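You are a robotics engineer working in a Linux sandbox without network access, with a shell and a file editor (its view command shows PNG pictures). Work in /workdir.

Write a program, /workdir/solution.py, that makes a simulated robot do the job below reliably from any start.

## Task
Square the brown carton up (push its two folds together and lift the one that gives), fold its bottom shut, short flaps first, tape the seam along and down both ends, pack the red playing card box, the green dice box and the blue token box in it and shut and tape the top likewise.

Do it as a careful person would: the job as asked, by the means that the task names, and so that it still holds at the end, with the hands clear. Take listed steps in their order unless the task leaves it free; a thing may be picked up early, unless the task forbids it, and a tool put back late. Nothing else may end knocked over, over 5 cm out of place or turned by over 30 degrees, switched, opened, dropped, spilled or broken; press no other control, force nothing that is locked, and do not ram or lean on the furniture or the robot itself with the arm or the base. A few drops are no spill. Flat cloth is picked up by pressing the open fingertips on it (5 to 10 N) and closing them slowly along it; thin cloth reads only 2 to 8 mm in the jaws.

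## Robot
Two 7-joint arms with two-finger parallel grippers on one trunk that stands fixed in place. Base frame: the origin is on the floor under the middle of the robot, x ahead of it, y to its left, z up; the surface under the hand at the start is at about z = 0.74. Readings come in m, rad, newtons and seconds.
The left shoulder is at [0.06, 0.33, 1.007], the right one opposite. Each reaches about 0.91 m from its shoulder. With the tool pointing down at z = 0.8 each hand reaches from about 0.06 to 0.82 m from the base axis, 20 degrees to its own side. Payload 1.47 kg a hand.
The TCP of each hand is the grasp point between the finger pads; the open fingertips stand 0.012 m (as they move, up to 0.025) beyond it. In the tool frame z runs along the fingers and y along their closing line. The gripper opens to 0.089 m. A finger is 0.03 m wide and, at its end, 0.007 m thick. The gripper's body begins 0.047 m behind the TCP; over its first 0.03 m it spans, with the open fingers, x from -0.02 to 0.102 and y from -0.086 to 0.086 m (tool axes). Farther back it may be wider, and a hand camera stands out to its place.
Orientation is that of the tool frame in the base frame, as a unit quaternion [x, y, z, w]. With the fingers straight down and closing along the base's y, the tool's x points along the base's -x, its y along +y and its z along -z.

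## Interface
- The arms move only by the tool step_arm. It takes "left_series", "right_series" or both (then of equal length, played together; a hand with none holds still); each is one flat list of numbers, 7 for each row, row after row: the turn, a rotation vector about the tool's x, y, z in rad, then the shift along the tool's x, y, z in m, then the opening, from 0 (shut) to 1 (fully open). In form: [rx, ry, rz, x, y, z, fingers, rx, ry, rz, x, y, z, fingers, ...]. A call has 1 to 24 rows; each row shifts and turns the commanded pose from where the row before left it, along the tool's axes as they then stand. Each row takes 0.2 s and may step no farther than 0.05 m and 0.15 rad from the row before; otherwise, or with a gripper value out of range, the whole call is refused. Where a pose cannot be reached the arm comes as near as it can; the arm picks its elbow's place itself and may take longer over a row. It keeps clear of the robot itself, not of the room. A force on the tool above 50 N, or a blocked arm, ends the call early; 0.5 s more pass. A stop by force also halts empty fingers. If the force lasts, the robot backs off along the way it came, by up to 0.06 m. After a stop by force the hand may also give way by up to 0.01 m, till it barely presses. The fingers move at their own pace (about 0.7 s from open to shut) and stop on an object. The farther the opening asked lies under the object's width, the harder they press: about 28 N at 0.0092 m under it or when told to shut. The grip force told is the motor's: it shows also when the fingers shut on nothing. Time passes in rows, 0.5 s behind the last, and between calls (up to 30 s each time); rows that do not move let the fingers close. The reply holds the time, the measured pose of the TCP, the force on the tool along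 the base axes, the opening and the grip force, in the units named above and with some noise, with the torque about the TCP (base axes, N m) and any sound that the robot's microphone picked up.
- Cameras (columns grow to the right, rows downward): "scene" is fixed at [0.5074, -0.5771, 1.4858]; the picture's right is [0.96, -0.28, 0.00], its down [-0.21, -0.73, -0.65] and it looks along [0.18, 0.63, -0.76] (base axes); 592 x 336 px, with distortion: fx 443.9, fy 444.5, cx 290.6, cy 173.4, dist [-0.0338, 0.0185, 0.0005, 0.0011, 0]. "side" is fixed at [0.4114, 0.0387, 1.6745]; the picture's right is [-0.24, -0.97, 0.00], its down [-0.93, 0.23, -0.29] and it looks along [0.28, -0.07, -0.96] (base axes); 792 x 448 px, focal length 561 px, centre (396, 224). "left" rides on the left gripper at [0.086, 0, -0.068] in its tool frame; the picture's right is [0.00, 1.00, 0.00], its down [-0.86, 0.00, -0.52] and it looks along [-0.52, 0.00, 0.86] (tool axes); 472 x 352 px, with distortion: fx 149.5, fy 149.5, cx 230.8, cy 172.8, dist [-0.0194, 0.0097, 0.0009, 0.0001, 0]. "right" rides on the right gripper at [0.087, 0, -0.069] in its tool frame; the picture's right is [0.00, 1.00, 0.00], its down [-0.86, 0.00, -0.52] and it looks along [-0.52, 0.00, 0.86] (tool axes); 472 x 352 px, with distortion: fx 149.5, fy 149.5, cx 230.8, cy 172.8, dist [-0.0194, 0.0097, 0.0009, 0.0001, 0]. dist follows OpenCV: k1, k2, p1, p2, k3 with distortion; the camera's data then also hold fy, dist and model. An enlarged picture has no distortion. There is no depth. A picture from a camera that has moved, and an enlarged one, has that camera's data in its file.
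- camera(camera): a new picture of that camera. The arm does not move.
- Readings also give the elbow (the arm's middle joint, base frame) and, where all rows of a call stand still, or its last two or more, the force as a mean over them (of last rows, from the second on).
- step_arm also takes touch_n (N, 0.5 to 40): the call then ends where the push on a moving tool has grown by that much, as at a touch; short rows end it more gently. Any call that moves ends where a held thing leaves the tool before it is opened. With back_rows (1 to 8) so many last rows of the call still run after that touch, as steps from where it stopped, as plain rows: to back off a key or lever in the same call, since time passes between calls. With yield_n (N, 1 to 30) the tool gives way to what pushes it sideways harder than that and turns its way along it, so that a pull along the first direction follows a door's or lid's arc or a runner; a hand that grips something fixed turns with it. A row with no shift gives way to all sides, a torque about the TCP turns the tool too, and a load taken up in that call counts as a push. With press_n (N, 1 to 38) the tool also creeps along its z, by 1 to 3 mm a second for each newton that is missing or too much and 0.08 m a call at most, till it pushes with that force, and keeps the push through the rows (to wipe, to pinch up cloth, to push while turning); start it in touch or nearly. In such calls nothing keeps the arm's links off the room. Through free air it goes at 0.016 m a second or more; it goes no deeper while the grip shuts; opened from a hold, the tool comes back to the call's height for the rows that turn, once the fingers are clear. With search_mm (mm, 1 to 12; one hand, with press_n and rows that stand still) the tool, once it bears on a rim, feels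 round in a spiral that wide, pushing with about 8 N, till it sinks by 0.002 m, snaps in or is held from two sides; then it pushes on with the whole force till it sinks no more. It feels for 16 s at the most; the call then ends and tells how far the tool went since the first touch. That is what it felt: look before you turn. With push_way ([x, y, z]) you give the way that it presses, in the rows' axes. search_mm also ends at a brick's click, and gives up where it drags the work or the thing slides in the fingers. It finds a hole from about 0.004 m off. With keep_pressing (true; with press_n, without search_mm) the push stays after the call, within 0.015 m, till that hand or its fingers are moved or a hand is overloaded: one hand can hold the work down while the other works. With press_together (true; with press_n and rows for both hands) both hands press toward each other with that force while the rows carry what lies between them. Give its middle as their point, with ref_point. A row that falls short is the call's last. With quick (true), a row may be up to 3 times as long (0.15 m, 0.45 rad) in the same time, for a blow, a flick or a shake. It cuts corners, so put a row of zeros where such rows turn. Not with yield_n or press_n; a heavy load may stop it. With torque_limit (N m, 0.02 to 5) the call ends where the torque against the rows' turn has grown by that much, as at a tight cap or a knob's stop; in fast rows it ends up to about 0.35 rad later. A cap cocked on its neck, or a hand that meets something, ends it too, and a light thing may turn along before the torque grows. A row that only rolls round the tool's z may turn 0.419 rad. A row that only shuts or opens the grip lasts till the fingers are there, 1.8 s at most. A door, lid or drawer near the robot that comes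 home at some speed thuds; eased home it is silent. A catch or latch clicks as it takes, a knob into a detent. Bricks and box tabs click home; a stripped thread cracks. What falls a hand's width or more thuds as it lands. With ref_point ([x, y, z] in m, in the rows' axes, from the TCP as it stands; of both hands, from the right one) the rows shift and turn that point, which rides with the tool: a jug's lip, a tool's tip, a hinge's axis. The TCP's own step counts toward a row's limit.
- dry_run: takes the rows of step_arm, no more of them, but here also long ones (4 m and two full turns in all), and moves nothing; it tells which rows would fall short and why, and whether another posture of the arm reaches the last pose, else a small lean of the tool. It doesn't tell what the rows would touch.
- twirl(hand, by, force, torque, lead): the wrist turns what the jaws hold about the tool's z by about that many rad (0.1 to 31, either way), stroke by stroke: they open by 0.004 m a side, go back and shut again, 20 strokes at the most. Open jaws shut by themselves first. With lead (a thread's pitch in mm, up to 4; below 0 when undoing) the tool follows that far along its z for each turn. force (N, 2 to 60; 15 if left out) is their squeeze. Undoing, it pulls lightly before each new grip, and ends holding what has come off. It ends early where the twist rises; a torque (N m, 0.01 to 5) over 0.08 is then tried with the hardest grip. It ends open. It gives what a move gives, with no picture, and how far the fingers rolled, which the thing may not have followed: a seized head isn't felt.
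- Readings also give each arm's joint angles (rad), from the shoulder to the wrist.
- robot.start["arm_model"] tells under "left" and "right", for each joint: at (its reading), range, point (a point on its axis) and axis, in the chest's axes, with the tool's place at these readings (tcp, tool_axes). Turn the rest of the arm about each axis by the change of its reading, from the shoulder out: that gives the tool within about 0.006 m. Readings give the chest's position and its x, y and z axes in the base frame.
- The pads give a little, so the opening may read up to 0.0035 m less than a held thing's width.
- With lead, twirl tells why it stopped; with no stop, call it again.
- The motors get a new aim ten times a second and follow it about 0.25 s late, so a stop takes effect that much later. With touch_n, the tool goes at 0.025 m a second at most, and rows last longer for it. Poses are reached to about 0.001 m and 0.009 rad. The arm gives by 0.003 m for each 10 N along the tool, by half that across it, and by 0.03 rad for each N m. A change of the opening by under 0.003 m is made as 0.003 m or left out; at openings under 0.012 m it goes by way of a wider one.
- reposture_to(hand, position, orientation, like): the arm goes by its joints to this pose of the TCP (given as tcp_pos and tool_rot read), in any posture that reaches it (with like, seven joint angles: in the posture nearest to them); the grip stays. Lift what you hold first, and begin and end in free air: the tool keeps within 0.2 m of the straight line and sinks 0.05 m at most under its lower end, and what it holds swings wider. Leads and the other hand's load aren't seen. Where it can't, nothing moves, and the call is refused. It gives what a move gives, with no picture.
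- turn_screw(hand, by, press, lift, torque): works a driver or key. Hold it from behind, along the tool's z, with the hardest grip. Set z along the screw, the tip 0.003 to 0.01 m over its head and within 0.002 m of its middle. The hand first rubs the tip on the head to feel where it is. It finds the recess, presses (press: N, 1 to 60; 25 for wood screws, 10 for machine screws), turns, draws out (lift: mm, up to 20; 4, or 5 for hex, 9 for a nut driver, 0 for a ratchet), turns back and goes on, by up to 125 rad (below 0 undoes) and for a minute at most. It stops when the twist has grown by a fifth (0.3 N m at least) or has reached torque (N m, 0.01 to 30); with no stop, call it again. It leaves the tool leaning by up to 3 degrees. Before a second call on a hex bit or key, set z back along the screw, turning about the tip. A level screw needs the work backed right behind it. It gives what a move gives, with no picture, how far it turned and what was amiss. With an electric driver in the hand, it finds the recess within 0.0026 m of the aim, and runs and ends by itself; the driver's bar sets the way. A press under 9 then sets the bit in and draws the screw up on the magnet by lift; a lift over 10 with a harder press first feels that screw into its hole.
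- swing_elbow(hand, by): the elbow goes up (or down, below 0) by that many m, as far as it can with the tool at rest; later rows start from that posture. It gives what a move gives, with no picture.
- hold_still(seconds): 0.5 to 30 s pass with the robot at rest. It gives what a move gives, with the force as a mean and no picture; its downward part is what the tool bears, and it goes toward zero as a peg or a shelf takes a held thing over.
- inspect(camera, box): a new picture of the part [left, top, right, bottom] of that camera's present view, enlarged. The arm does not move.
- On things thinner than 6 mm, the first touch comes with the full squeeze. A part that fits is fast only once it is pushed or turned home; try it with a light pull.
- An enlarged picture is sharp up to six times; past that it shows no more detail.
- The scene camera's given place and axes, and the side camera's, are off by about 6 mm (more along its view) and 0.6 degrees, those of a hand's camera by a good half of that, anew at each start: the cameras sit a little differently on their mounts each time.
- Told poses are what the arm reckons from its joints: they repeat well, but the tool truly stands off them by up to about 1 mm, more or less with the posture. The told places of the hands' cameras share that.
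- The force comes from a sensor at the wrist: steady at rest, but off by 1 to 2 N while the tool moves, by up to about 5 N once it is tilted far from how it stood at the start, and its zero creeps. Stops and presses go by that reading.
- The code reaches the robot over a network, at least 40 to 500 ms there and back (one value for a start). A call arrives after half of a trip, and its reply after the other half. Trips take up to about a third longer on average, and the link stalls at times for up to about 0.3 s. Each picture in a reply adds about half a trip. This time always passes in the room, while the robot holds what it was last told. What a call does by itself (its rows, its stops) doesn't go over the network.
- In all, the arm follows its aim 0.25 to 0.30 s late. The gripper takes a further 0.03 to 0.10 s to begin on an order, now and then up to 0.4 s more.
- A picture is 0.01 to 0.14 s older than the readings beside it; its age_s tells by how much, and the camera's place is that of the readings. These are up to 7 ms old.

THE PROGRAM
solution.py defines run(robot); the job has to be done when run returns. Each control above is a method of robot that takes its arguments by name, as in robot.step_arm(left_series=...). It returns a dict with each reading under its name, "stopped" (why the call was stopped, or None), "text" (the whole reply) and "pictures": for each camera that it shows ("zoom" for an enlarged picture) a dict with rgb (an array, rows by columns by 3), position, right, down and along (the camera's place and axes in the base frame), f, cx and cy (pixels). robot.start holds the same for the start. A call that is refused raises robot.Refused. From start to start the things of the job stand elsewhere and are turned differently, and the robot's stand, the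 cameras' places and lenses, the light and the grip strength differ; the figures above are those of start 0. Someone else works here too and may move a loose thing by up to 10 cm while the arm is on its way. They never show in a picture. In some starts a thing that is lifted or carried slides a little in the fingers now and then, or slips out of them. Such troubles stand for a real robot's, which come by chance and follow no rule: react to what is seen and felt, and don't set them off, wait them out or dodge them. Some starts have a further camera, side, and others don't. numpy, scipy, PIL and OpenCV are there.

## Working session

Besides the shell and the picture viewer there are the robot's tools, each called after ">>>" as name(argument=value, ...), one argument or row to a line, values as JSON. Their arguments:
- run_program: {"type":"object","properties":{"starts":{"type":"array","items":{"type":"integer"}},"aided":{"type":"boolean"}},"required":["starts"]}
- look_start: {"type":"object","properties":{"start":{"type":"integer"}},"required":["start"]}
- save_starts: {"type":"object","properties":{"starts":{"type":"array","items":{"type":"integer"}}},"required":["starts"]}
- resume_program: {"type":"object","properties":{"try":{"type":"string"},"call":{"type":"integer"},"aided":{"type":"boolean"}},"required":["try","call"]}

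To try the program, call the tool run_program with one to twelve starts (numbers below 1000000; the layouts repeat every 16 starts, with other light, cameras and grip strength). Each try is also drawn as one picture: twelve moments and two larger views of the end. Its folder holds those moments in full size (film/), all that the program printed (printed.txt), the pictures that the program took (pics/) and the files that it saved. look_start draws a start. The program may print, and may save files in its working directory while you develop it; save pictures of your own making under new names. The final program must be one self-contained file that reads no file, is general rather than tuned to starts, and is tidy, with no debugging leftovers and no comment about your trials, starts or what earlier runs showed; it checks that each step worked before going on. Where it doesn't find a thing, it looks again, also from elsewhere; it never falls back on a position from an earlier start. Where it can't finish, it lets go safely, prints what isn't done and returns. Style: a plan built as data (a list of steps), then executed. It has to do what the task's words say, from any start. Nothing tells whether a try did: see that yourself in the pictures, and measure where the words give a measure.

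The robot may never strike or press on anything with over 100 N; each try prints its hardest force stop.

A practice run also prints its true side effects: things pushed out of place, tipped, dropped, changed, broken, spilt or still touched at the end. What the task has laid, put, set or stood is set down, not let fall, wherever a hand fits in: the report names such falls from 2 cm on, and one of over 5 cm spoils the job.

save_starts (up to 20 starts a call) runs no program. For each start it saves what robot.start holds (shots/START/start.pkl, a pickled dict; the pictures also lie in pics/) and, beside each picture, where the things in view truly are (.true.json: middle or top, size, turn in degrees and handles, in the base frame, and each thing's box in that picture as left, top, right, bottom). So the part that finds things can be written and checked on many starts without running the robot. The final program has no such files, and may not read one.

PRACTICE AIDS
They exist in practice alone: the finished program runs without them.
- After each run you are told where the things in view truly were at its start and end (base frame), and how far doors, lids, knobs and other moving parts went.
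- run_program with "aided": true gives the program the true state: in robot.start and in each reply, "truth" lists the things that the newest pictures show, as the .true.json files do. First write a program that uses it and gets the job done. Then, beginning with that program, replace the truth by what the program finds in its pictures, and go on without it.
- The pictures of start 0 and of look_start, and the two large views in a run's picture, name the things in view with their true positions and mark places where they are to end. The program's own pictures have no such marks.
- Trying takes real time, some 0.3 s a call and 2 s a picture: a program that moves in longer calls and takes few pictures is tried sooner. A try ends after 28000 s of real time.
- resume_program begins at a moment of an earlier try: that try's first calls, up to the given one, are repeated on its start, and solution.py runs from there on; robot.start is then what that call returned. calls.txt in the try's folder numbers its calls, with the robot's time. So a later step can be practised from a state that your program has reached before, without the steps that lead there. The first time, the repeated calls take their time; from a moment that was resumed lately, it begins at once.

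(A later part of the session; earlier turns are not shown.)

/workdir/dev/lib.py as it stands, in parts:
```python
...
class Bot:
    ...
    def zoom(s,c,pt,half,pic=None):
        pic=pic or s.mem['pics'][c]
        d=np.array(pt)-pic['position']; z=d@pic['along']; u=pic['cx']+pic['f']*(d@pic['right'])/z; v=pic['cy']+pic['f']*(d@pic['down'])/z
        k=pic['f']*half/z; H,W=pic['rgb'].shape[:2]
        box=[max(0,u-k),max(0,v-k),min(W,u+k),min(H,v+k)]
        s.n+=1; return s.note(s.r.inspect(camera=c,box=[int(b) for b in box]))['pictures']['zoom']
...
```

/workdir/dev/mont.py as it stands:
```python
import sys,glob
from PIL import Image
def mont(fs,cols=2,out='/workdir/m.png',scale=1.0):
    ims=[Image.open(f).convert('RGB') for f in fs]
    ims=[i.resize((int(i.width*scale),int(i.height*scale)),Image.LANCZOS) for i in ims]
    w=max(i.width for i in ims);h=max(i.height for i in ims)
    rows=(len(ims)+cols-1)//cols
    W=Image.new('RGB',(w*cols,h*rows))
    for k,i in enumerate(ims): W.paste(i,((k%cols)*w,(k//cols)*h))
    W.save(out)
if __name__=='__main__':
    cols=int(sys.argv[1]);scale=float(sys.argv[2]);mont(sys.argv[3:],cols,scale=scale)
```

>>> run_program(
  starts=[64,65,67,68,69,70],
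)

```text
start 64: the program ran to its end; ended at 760 s after 400 calls; force stops 0; side effects: none; picture: runs/070_start64/film.png
truly, at the start (base frame, m): red playing card box middle [0.478, 0.166, 0.75], turned -72.0 degrees; brown carton inside top [0.633, -0.021, 0.813], turned -105.0 degrees; green dice box middle [0.481, 0.071, 0.758], turned -134.0 degrees; blue token box middle [0.679, 0.16, 0.756], turned -164.0 degrees; brown carton back bottom flap middle [0.557, -0.146, 0.751], turned to 0.0 degrees (shut 90.0, open 0.0); brown carton right bottom flap middle [0.553, -0.176, 0.744], turned to -0.0 degrees (shut 90.0, open 0.0); brown carton right wall middle [0.628, -0.196, 0.744], turned to 2.0 degrees (shut 90.0, open 0.0); brown carton back wall middle [0.636, -0.167, 0.751], turned to 178.0 degrees (shut 90.0, open 0.0); brown carton left bottom flap middle [0.605, 0.018, 0.748], turned to 0.0 degrees (shut 90.0, open 0.0); brown carton front bottom flap middle [0.593, -0.01, 0.742], turned to 0.0 degrees (shut 90.0, open 0.0); brown carton right top flap middle [0.703, -0.216, 0.744], turned to -0.0 degrees (shut 90.0, open 0.0); brown carton left wall middle [0.679, -0.002, 0.748], turned to 2.0 degrees (shut 90.0, open 0.0); brown carton back top flap middle [0.714, -0.188, 0.751], turned to 0.0 degrees (shut 90.0, open 0.0); red tape gun middle [0.665, -0.447, 0.769], turned 30.0 degrees; brown carton left top flap middle [0.754, -0.022, 0.748], turned to 0.0 degrees (shut 90.0, open 0.0)
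truly, at the end (base frame, m): brown carton middle [0.585, -0.163, 0.787], turned -77.0 degrees; red playing card box middle [0.514, -0.178, 0.753], turned -77.0 degrees; brown carton inside top [0.515, -0.179, 0.748], turned -77.0 degrees; green dice box middle [0.479, -0.185, 0.781], turned 13.0 degrees; blue token box middle [0.547, -0.17, 0.779], turned 103.0 degrees; brown carton right top flap middle [0.53, -0.242, 0.829], turned to 90.0 degrees (shut 90.0, open 0.0); brown carton left top flap middle [0.5, -0.113, 0.829], turned to 90.0 degrees (shut 90.0, open 0.0); brown carton front top flap middle [0.551, -0.171, 0.833], turned to 90.3 degrees (shut 90.0, open 0.0); brown carton back top flap middle [0.48, -0.184, 0.833], turned to 90.3 degrees (shut 90.0, open 0.0); brown carton right wall middle [0.538, -0.277, 0.787], turned to 91.1 degrees (shut 90.0, open 0.0); brown carton left wall middle [0.492, -0.078, 0.787], turned to 91.1 degrees (shut 90.0, open 0.0); brown carton back wall middle [0.445, -0.192, 0.787], turned to 88.9 degrees (shut 90.0, open 0.0); brown carton right bottom flap middle [0.53, -0.242, 0.745], turned to 89.7 degrees (shut 90.0, open 0.0); brown carton left bottom flap middle [0.5, -0.113, 0.745], turned to 89.7 degrees (shut 90.0, open 0.0); red tape gun middle [0.665, -0.447, 0.769], turned 30.0 degrees; brown carton front bottom flap middle [0.551, -0.171, 0.742], turned to 90.0 degrees (shut 90.0, open 0.0)
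truly, parts that move: brown carton back bottom flap turns from 90 (shut) to 0 (open) degrees: 0 at the start, 0 to 90.3 on the way, 90 at the end; brown carton right bottom flap turns from 90 (shut) to 0 (open) degrees: -0 at the start, -0 to 165.4 on the way, 89.7 at the end; brown carton right wall turns from 90 (shut) to 0 (open) degrees: 2 at the start, 2 to 135 on the way, 91.1 at the end; brown carton back wall turns from 90 (shut) to 0 (open) degrees: 178 at the start, 45 to 178 on the way, 88.9 at the end; brown carton left bottom flap turns from 90 (shut) to 0 (open) degrees: 0 at the start, 0 to 166.9 on the way, 89.7 at the end; brown carton front bottom flap turns from 90 (shut) to 0 (open) degrees: 0 at the start, 0 to 90.4 on the way, 90 at the end; brown carton right top flap turns from 90 (shut) to 0 (open) degrees: -0 at the start, -0 to 166 on the way, 90 at the end; brown carton left wall turns from 90 (shut) to 0 (open) degrees: 2 at the start, 2 to 135 on the way, 91.1 at the end
The carton is packed and taped.

start 65: the program ran to its end; ended at 743 s after 401 calls; force stops 0; side effects: none; picture: runs/070_start65/film.png
truly, at the start (base frame, m): brown carton middle [0.522, -0.137, 0.742], turned -77.0 degrees; red playing card box middle [0.492, 0.044, 0.75], turned 119.0 degrees; brown carton inside top [0.483, -0.146, 0.813], turned -77.0 degrees; green dice box middle [0.603, 0.045, 0.758], turned -63.0 degrees; blue token box middle [0.717, 0.154, 0.756], turned -128.0 degrees; brown carton back bottom flap middle [0.474, -0.291, 0.751], turned to 0.0 degrees (shut 90.0, open 0.0); brown carton front bottom flap middle [0.442, -0.155, 0.742], turned to 0.0 degrees (shut 90.0, open 0.0); brown carton left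 bottom flap middle [0.439, -0.125, 0.748], turned to 0.0 degrees (shut 90.0, open 0.0); brown carton right bottom flap middle [0.485, -0.32, 0.744], turned to -0.0 degrees (shut 90.0, open 0.0); brown carton left wall middle [0.515, -0.107, 0.748], turned to 2.0 degrees (shut 90.0, open 0.0); brown carton back wall middle [0.553, -0.273, 0.751], turned to 178.0 degrees (shut 90.0, open 0.0); brown carton left top flap middle [0.59, -0.09, 0.748], turned to 0.0 degrees (shut 90.0, open 0.0); brown carton right wall middle [0.56, -0.303, 0.744], turned to 2.0 degrees (shut 90.0, open 0.0); brown carton front top flap middle [0.601, -0.118, 0.742], turned to 0.0 degrees (shut 90.0, open 0.0); brown carton back top flap middle [0.633, -0.255, 0.751], turned to 0.0 degrees (shut 90.0, open 0.0); brown carton right top flap middle [0.636, -0.285, 0.744], turned to -0.0 degrees (shut 90.0, open 0.0)
truly, at the end (base frame, m): brown carton middle [0.525, -0.183, 0.787], turned -70.0 degrees; red playing card box middle [0.459, -0.206, 0.754], turned -70.0 degrees; brown carton inside top [0.458, -0.208, 0.748], turned -70.0 degrees; green dice box middle [0.421, -0.22, 0.782], turned 111.0 degrees; blue token box middle [0.489, -0.196, 0.779], turned -70.0 degrees; brown carton right top flap middle [0.481, -0.268, 0.829], turned to 90.0 degrees (shut 90.0, open 0.0); brown carton left top flap middle [0.433, -0.145, 0.829], turned to 90.0 degrees (shut 90.0, open 0.0); brown carton front top flap middle [0.491, -0.195, 0.833], turned to 90.3 degrees (shut 90.0, open 0.0); brown carton back top flap middle [0.422, -0.217, 0.833], turned to 90.3 degrees (shut 90.0, open 0.0); brown carton right wall middle [0.492, -0.302, 0.787], turned to 91.3 degrees (shut 90.0, open 0.0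); brown carton left wall middle [0.421, -0.111, 0.787], turned to 91.3 degrees (shut 90.0, open 0.0); brown carton back wall middle [0.389, -0.23, 0.787], turned to 88.7 degrees (shut 90.0, open 0.0); brown carton left bottom flap middle [0.433, -0.145, 0.745], turned to 89.7 degrees (shut 90.0, open 0.0); red tape gun middle [0.602, -0.493, 0.769], turned 10.0 degrees; brown carton front bottom flap middle [0.491, -0.195, 0.742], turned to 90.0 degrees (shut 90.0, open 0.0); brown carton back bottom flap middle [0.422, -0.217, 0.742], turned to 90.0 degrees (shut 90.0, open 0.0)
truly, parts that move: brown carton back bottom flap turns from 90 (shut) to 0 (open) degrees: 0 at the start, 0 to 90.3 on the way, 90 at the end; brown carton front bottom flap turns from 90 (shut) to 0 (open) degrees: 0 at the start, 0 to 90.4 on the way, 90 at the end; brown carton left bottom flap turns from 90 (shut) to 0 (open) degrees: 0 at the start, 0 to 165.8 on the way, 89.7 at the end; brown carton right bottom flap turns from 90 (shut) to 0 (open) degrees: -0 at the start, -0 to 165.2 on the way, 89.7 at the end; brown carton left wall turns from 90 (shut) to 0 (open) degrees: 2 at the start, 2 to 135 on the way, 91.3 at the end; brown carton back wall turns from 90 (shut) to 0 (open) degrees: 178 at the start, 45 to 178 on the way, 88.7 at the end; brown carton left top flap turns from 90 (shut) to 0 (open) degrees: 0 at the start, 0 to 167.1 on the way, 90 at the end; brown carton right wall turns from 90 (shut) to 0 (open) degrees: 2 at the start, 2 to 135 on the way, 91.3 at the end
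The carton is packed and taped.

start 67: the program ran to its end; ended at 1018 s after 454 calls; force stops 0; side effects: none; picture: runs/070_start67/film.png
truly, at the start (base frame, m): red playing card box middle [0.49, -0.076, 0.75], turned -160.0 degrees; brown carton inside top [0.408, -0.308, 0.813], turned -99.0 degrees; green dice box middle [0.712, -0.181, 0.758], turned 62.0 degrees; blue token box middle [0.642, -0.091, 0.756], turned -127.0 degrees; brown carton back wall middle [0.424, -0.453, 0.751], turned to 178.0 degrees (shut 90.0, open 0.0); brown carton back bottom flap middle [0.344, -0.439, 0.751], turned to 0.0 degrees (shut 90.0, open 0.0); brown carton right wall middle [0.42, -0.482, 0.744], turned to 2.0 degrees (shut 90.0, open 0.0); brown carton right bottom flap middle [0.343, -0.47, 0.744], turned to -0.0 degrees (shut 90.0, open 0.0); brown carton back top flap middle [0.505, -0.466, 0.751], turned to 0.0 degrees (shut 90.0, open 0.0); brown carton front bottom flap middle [0.367, -0.301, 0.742], turned to 0.0 degrees (shut 90.0, open 0.0); brown carton left wall middle [0.452, -0.285, 0.748], turned to 2.0 degrees (shut 90.0, open 0.0); brown carton left bottom flap middle [0.376, -0.272, 0.748], turned to 0.0 degrees (shut 90.0, open 0.0); brown carton front top flap middle [0.528, -0.328, 0.742], turned to 0.0 degrees (shut 90.0, open 0.0); brown carton left top flap middle [0.529, -0.297, 0.748], turned to 0.0 degrees (shut 90.0, open 0.0); red tape gun middle [0.505, -0.681, 0.769], turned -8.0 degrees
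truly, at the end (base frame, m): brown carton middle [0.544, -0.263, 0.787], turned -76.0 degrees; red playing card box middle [0.475, -0.278, 0.753], turned 103.0 degrees; brown carton inside top [0.474, -0.281, 0.748], turned -76.0 degrees; green dice box middle [0.435, -0.286, 0.781], turned -76.0 degrees; blue token box middle [0.505, -0.271, 0.779], turned 104.0 degrees; brown carton right top flap middle [0.491, -0.342, 0.829], turned to 90.0 degrees (shut 90.0, open 0.0); brown carton left top flap middle [0.456, -0.214, 0.829], turned to 90.0 degrees (shut 90.0, open 0.0); brown carton front top flap middle [0.509, -0.272, 0.833], turned to 90.3 degrees (shut 90.0, open 0.0); brown carton back top flap middle [0.438, -0.284, 0.833], turned to 90.3 degrees (shut 90.0, open 0.0); brown carton right wall middle [0.498, -0.377, 0.787], turned to 92.4 degrees (shut 90.0, open 0.0); brown carton left wall middle [0.448, -0.179, 0.787], turned to 92.4 degrees (shut 90.0, open 0.0); brown carton back wall middle [0.403, -0.293, 0.787], turned to 87.6 degrees (shut 90.0, open 0.0); brown carton left bottom flap middle [0.456, -0.214, 0.745], turned to 89.7 degrees (shut 90.0, open 0.0); brown carton front bottom flap middle [0.509, -0.272, 0.742], turned to 90.0 degrees (shut 90.0, open 0.0); brown carton back bottom flap middle [0.438, -0.284, 0.742], turned to 90.0 degrees (shut 90.0, open 0.0); red tape gun middle [0.503, -0.682, 0.769], turned -7.0 degrees
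truly, parts that move: brown carton back wall turns from 90 (shut) to 0 (open) degrees: 178 at the start, 45.2 to 178 on the way, 87.6 at the end; brown carton back bottom flap turns from 90 (shut) to 0 (open) degrees: 0 at the start, 0 to 90.4 on the way, 90 at the end; brown carton right wall turns from 90 (shut) to 0 (open) degrees: 2 at the start, 2 to 134.8 on the way, 92.4 at the end; brown carton right bottom flap turns from 90 (shut) to 0 (open) degrees: -0 at the start, -0 to 165.4 on the way, 89.7 at the end; brown carton back top flap turns from 90 (shut) to 0 (open) degrees: 0 at the start, -100.6 to 90.4 on the way, 90.3 at the end; brown carton front bottom flap turns from 90 (shut) to 0 (open) degrees: 0 at the start, 0 to 90.4 on the way, 90 at the end; brown carton left wall turns from 90 (shut) to 0 (open) degrees: 2 at the start, 2 to 134.8 on the way, 92.4 at the end; brown carton left bottom flap turns from 90 (shut) to 0 (open) degrees: 0 at the start, 0 to 166.8 on the way, 89.7 at the end
put the gun back: the tape gun meets something on its way down
pack the green dice box: the green dice box is not between the fingers
pack the green dice box: the green dice box is not between the fingers
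The carton is packed and taped.

start 68: the program ran to its end; ended at 707 s after 397 calls; force stops 0; side effects: none; picture: runs/070_start68/film.png
truly, at the start (base frame, m): brown carton middle [0.502, -0.102, 0.742], turned -89.0 degrees; red playing card box middle [0.506, 0.102, 0.75], turned -150.0 degrees; brown carton inside top [0.462, -0.102, 0.813], turned -89.0 degrees; green dice box middle [0.649, 0.081, 0.758], turned -76.0 degrees; blue token box middle [0.764, 0.019, 0.756], turned -145.0 degrees; brown carton back wall middle [0.503, -0.242, 0.751], turned to 178.0 degrees (shut 90.0, open 0.0); brown carton right wall middle [0.504, -0.272, 0.744], turned to 2.0 degrees (shut 90.0, open 0.0); brown carton back bottom flap middle [0.422, -0.243, 0.751], turned to 0.0 degrees (shut 90.0, open 0.0); brown carton right bottom flap middle [0.426, -0.273, 0.744], turned to -0.0 degrees (shut 90.0, open 0.0); brown carton back top flap middle [0.585, -0.241, 0.751], turned to 0.0 degrees (shut 90.0, open 0.0); brown carton right top flap middle [0.581, -0.271, 0.744], turned to -0.0 degrees (shut 90.0, open 0.0); red tape gun middle [0.535, -0.432, 0.769], turned 11.0 degrees; brown carton front bottom flap middle [0.42, -0.103, 0.742], turned to 0.0 degrees (shut 90.0, open 0.0); brown carton left wall middle [0.501, -0.072, 0.748], turned to 2.0 degrees (shut 90.0, open 0.0); brown carton left bottom flap middle [0.424, -0.073, 0.748], turned to 0.0 degrees (shut 90.0, open 0.0); brown carton front top flap middle [0.583, -0.101, 0.742], turned to 0.0 degrees (shut 90.0, open 0.0)
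truly, at the end (base frame, m): brown carton middle [0.527, -0.133, 0.787], turned -69.0 degrees; red playing card box middle [0.46, -0.159, 0.754], turned -69.0 degrees; brown carton inside top [0.46, -0.158, 0.748], turned -69.0 degrees; green dice box middle [0.425, -0.172, 0.781], turned 111.0 degrees; blue token box middle [0.489, -0.148, 0.779], turned -69.0 degrees; brown carton right top flap middle [0.484, -0.22, 0.829], turned to 90.2 degrees (shut 90.0, open 0.0); brown carton left top flap middle [0.436, -0.097, 0.829], turned to 90.2 degrees (shut 90.0, open 0.0); brown carton back top flap middle [0.426, -0.171, 0.833], turned to 90.3 degrees (shut 90.0, open 0.0); brown carton front top flap middle [0.494, -0.145, 0.833], turned to 90.3 degrees (shut 90.0, open 0.0); brown carton right wall middle [0.496, -0.253, 0.787], turned to 90.0 degrees (shut 90.0, open 0.0); brown carton left wall middle [0.423, -0.063, 0.787], turned to 90.0 degrees (shut 90.0, open 0.0); brown carton back wall middle [0.393, -0.184, 0.787], turned to 90.0 degrees (shut 90.0, open 0.0); red tape gun middle [0.534, -0.433, 0.769], turned 11.0 degrees; brown carton right bottom flap middle [0.484, -0.22, 0.745], turned to 89.7 degrees (shut 90.0, open 0.0); brown carton left bottom flap middle [0.436, -0.097, 0.745], turned to 89.7 degrees (shut 90.0, open 0.0); brown carton back bottom flap middle [0.426, -0.171, 0.742], turned to 90.0 degrees (shut 90.0, open 0.0)
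truly, parts that move: brown carton back wall turns from 90 (shut) to 0 (open) degrees: 178 at the start, 45.2 to 178 on the way, 90 at the end; brown carton right wall turns from 90 (shut) to 0 (open) degrees: 2 at the start, 2 to 134.8 on the way, 90 at the end; brown carton back bottom flap turns from 90 (shut) to 0 (open) degrees: 0 at the start, 0 to 90.3 on the way, 90 at the end; brown carton right bottom flap turns from 90 (shut) to 0 (open) degrees: -0 at the start, -0 to 165 on the way, 89.7 at the end; brown carton back top flap turns from 90 (shut) to 0 (open) degrees: 0 at the start, -101.7 to 90.4 on the way, 90.3 at the end; brown carton right top flap turns from 90 (shut) to 0 (open) degrees: -0 at the start, -0 to 166.1 on the way, 90.2 at the end; brown carton front bottom flap turns from 90 (shut) to 0 (open) degrees: 0 at the start, 0 to 90.4 on the way, 90 at the end; brown carton left wall turns from 90 (shut) to 0 (open) degrees: 2 at the start, 2 to 134.8 on the way, 90 at the end
The carton is packed and taped.

start 69: the program ran to its end; ended at 810 s after 406 calls; force stops 0; side effects: none; picture: runs/070_start69/film.png
truly, at the start (base frame, m): red playing card box middle [0.519, -0.109, 0.75], turned -139.0 degrees; brown carton inside top [0.5, -0.324, 0.813], turned -139.0 degrees; green dice box middle [0.617, -0.168, 0.758], turned 142.0 degrees; blue token box middle [0.71, -0.186, 0.756], turned 94.0 degrees; brown carton back wall middle [0.421, -0.446, 0.751], turned to 178.0 degrees (shut 90.0, open 0.0); brown carton back bottom flap middle [0.367, -0.385, 0.751], turned to 0.0 degrees (shut 90.0, open 0.0); brown carton right bottom flap middle [0.347, -0.408, 0.744], turned to -0.0 degrees (shut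 90.0, open 0.0); brown carton back top flap middle [0.474, -0.508, 0.751], turned to 0.0 degrees (shut 90.0, open 0.0); brown carton front bottom flap middle [0.473, -0.293, 0.742], turned to 0.0 degrees (shut 90.0, open 0.0); brown carton left wall middle [0.549, -0.335, 0.748], turned to 2.0 degrees (shut 90.0, open 0.0); brown carton front top flap middle [0.58, -0.416, 0.742], turned to 0.0 degrees (shut 90.0, open 0.0); brown carton left bottom flap middle [0.498, -0.276, 0.748], turned to 0.0 degrees (shut 90.0, open 0.0); red tape gun middle [0.488, -0.652, 0.769], turned 1.0 degrees; brown carton left top flap middle [0.6, -0.393, 0.748], turned to 0.0 degrees (shut 90.0, open 0.0)
truly, at the end (base frame, m): brown carton middle [0.535, -0.306, 0.787], turned -81.0 degrees; red playing card box middle [0.463, -0.317, 0.753], turned 99.0 degrees; brown carton inside top [0.464, -0.317, 0.748], turned -81.0 degrees; green dice box middle [0.427, -0.321, 0.781], turned 98.0 degrees; blue token box middle [0.496, -0.311, 0.779], turned 98.0 degrees; brown carton right top flap middle [0.474, -0.381, 0.829], turned to 90.0 degrees (shut 90.0, open 0.0); brown carton left top flap middle [0.453, -0.251, 0.829], turned to 90.0 degrees (shut 90.0, open 0.0); brown carton front top flap middle [0.5, -0.312, 0.833], turned to 90.3 degrees (shut 90.0, open 0.0); brown carton back top flap middle [0.428, -0.321, 0.833], turned to 90.3 degrees (shut 90.0, open 0.0); brown carton right wall middle [0.479, -0.417, 0.787], turned to 90.8 degrees (shut 90.0, open 0.0); brown carton left wall middle [0.448, -0.215, 0.787], turned to 90.8 degrees (shut 90.0, open 0.0); brown carton back wall middle [0.393, -0.326, 0.787], turned to 89.2 degrees (shut 90.0, open 0.0); brown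 carton right bottom flap middle [0.474, -0.381, 0.745], turned to 89.7 degrees (shut 90.0, open 0.0); brown carton left bottom flap middle [0.453, -0.251, 0.745], turned to 89.7 degrees (shut 90.0, open 0.0); red tape gun middle [0.487, -0.655, 0.769], turned 2.0 degrees; brown carton front bottom flap middle [0.5, -0.312, 0.742], turned to 90.0 degrees (shut 90.0, open 0.0)
truly, parts that move: brown carton back wall turns from 90 (shut) to 0 (open) degrees: 178 at the start, 45 to 178 on the way, 89.2 at the end; brown carton back bottom flap turns from 90 (shut) to 0 (open) degrees: 0 at the start, 0 to 90.3 on the way, 90 at the end; brown carton right bottom flap turns from 90 (shut) to 0 (open) degrees: -0 at the start, -0 to 165.7 on the way, 89.7 at the end; brown carton back top flap turns from 90 (shut) to 0 (open) degrees: 0 at the start, -96.7 to 90.4 on the way, 90.3 at the end; brown carton front bottom flap turns from 90 (shut) to 0 (open) degrees: 0 at the start, 0 to 90.4 on the way, 90 at the end; brown carton left wall turns from 90 (shut) to 0 (open) degrees: 2 at the start, 2 to 135 on the way, 90.8 at the end; brown carton front top flap turns from 90 (shut) to 0 (open) degrees: 0 at the start, -103.5 to 90.3 on the way, 90.3 at the end; brown carton left bottom flap turns from 90 (shut) to 0 (open) degrees: 0 at the start, 0 to 164.8 on the way, 89.7 at the end
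The carton is packed and taped.

start 70: the program ran to its end; ended at 843 s after 409 calls; force stops 0; side effects: none; picture: runs/070_start70/film.png
truly, at the start (base frame, m): brown carton middle [0.464, -0.304, 0.742], turned -119.0 degrees; red playing card box middle [0.38, -0.046, 0.75], turned -79.0 degrees; brown carton inside top [0.429, -0.285, 0.813], turned -119.0 degrees; green dice box middle [0.524, -0.08, 0.758], turned -114.0 degrees; blue token box middle [0.695, -0.055, 0.756], turned 115.0 degrees; brown carton back wall middle [0.397, -0.427, 0.751], turned to 178.0 degrees (shut 90.0, open 0.0); brown carton right wall middle [0.382, -0.454, 0.744], turned to 2.0 degrees (shut 90.0, open 0.0); brown carton back top flap middle [0.468, -0.466, 0.751], turned to 0.0 degrees (shut 90.0, open 0.0); brown carton right top flap middle [0.45, -0.491, 0.744], turned to -0.0 degrees (shut 90.0, open 0.0); brown carton back bottom flap middle [0.325, -0.388, 0.751], turned to 0.0 degrees (shut 90.0, open 0.0); brown carton right bottom flap middle [0.314, -0.416, 0.744], turned to -0.0 degrees (shut 90.0, open 0.0); red tape gun middle [0.53, -0.634, 0.769], turned 13.0 degrees; brown carton front top flap middle [0.535, -0.343, 0.742], turned to 0.0 degrees (shut 90.0, open 0.0); brown carton left wall middle [0.478, -0.278, 0.748], turned to 2.0 degrees (shut 90.0, open 0.0); brown carton left bottom flap middle [0.411, -0.241, 0.748], turned to 0.0 degrees (shut 90.0, open 0.0); brown carton front bottom flap middle [0.393, -0.265, 0.742], turned to 0.0 degrees (shut 90.0, open 0.0)
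truly, at the end (base frame, m): brown carton middle [0.537, -0.258, 0.787], turned -76.0 degrees; red playing card box middle [0.467, -0.273, 0.753], turned 103.0 degrees; brown carton inside top [0.467, -0.276, 0.748], turned -76.0 degrees; green dice box middle [0.431, -0.282, 0.781], turned -166.0 degrees; blue token box middle [0.499, -0.265, 0.779], turned 104.0 degrees; brown carton right top flap middle [0.483, -0.337, 0.829], turned to 90.0 degrees (shut 90.0, open 0.0); brown carton left top flap middle [0.449, -0.209, 0.829], turned to 90.0 degrees (shut 90.0, open 0.0); brown carton front top flap middle [0.502, -0.267, 0.833], turned to 90.3 degrees (shut 90.0, open 0.0); brown carton back top flap middle [0.431, -0.279, 0.833], turned to 90.3 degrees (shut 90.0, open 0.0); brown carton right wall middle [0.491, -0.372, 0.787], turned to 92.1 degrees (shut 90.0, open 0.0); brown carton left wall middle [0.442, -0.174, 0.787], turned to 92.1 degrees (shut 90.0, open 0.0); brown carton back wall middle [0.396, -0.288, 0.787], turned to 87.9 degrees (shut 90.0, open 0.0); brown carton left bottom flap middle [0.449, -0.209, 0.745], turned to 89.7 degrees (shut 90.0, open 0.0); brown carton front bottom flap middle [0.502, -0.267, 0.742], turned to 90.0 degrees (shut 90.0, open 0.0); brown carton back bottom flap middle [0.431, -0.279, 0.742], turned to 90.0 degrees (shut 90.0, open 0.0); red tape gun middle [0.529, -0.633, 0.769], turned 13.0 degrees
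truly, parts that move: brown carton back wall turns from 90 (shut) to 0 (open) degrees: 178 at the start, 45 to 178 on the way, 87.9 at the end; brown carton right wall turns from 90 (shut) to 0 (open) degrees: 2 at the start, 2 to 135 on the way, 92.1 at the end; brown carton back top flap turns from 90 (shut) to 0 (open) degrees: 0 at the start, -100.8 to 90.4 on the way, 90.3 at the end; brown carton right top flap turns from 90 (shut) to 0 (open) degrees: -0 at the start, -0 to 166.4 on the way, 90 at the end; brown carton back bottom flap turns from 90 (shut) to 0 (open) degrees: 0 at the start, 0 to 90.3 on the way, 90 at the end; brown carton right bottom flap turns from 90 (shut) to 0 (open) degrees: -0 at the start, -0 to 165.1 on the way, 89.7 at the end; brown carton front top flap turns from 90 (shut) to 0 (open) degrees: 0 at the start, -104.3 to 90.3 on the way, 90.3 at the end; brown carton left wall turns from 90 (shut) to 0 (open) degrees: 2 at the start, 2 to 135 on the way, 92.1 at the end
The carton is packed and taped.
```

```bash
cd /workdir; cat > dev/seams.py <<'E'
"""seams.py RUNNO -> m.png: per start the program's last look at the bottom seam (2 pictures) and the top seam (2 pictures)"""
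import sys,glob,re
from mont import mont
out=[]
for d in sorted(glob.glob('/workdir/runs/%s_*'%sys.argv[1]),key=lambda d:int(d.split('start')[1])):
    calls=[l.split() for l in open(d+'/calls.txt')]; pics=sorted(glob.glob(d+'/pics/*zoom.png'),key=lambda f:int(re.findall(r'(\d+)_zoom',f)[0]))
    k=run=0; ends=[]
    for c in calls+[['0','0','s','x']]:
        if c[3]=='inspect': k+=1; run+=1; t=float(c[1])
        else:
            if run==4 and t>230: ends.append((k,t))
            run=0
    print(d.split('/')[-1],k,len(pics),ends)
    for k,_ in (ends[0],ends[-1]): out+=pics[k-2:k]
mont(out,4,scale=float(sys.argv[2]) if len(sys.argv)>2 else .5)
E
cd dev; python seams.py 070 0.48
```

```text
070_start64 107 107 [(56, 354.2), (107, 758.0)]
070_start65 111 111 [(56, 344.6), (111, 740.6)]
070_start67 119 119 [(58, 405.8), (119, 1014.9)]
070_start68 108 108 [(57, 328.2), (108, 705.2)]
070_start69 108 108 [(57, 364.3), (108, 808.1)]
070_start70 107 107 [(56, 377.0), (107, 840.7)]
```

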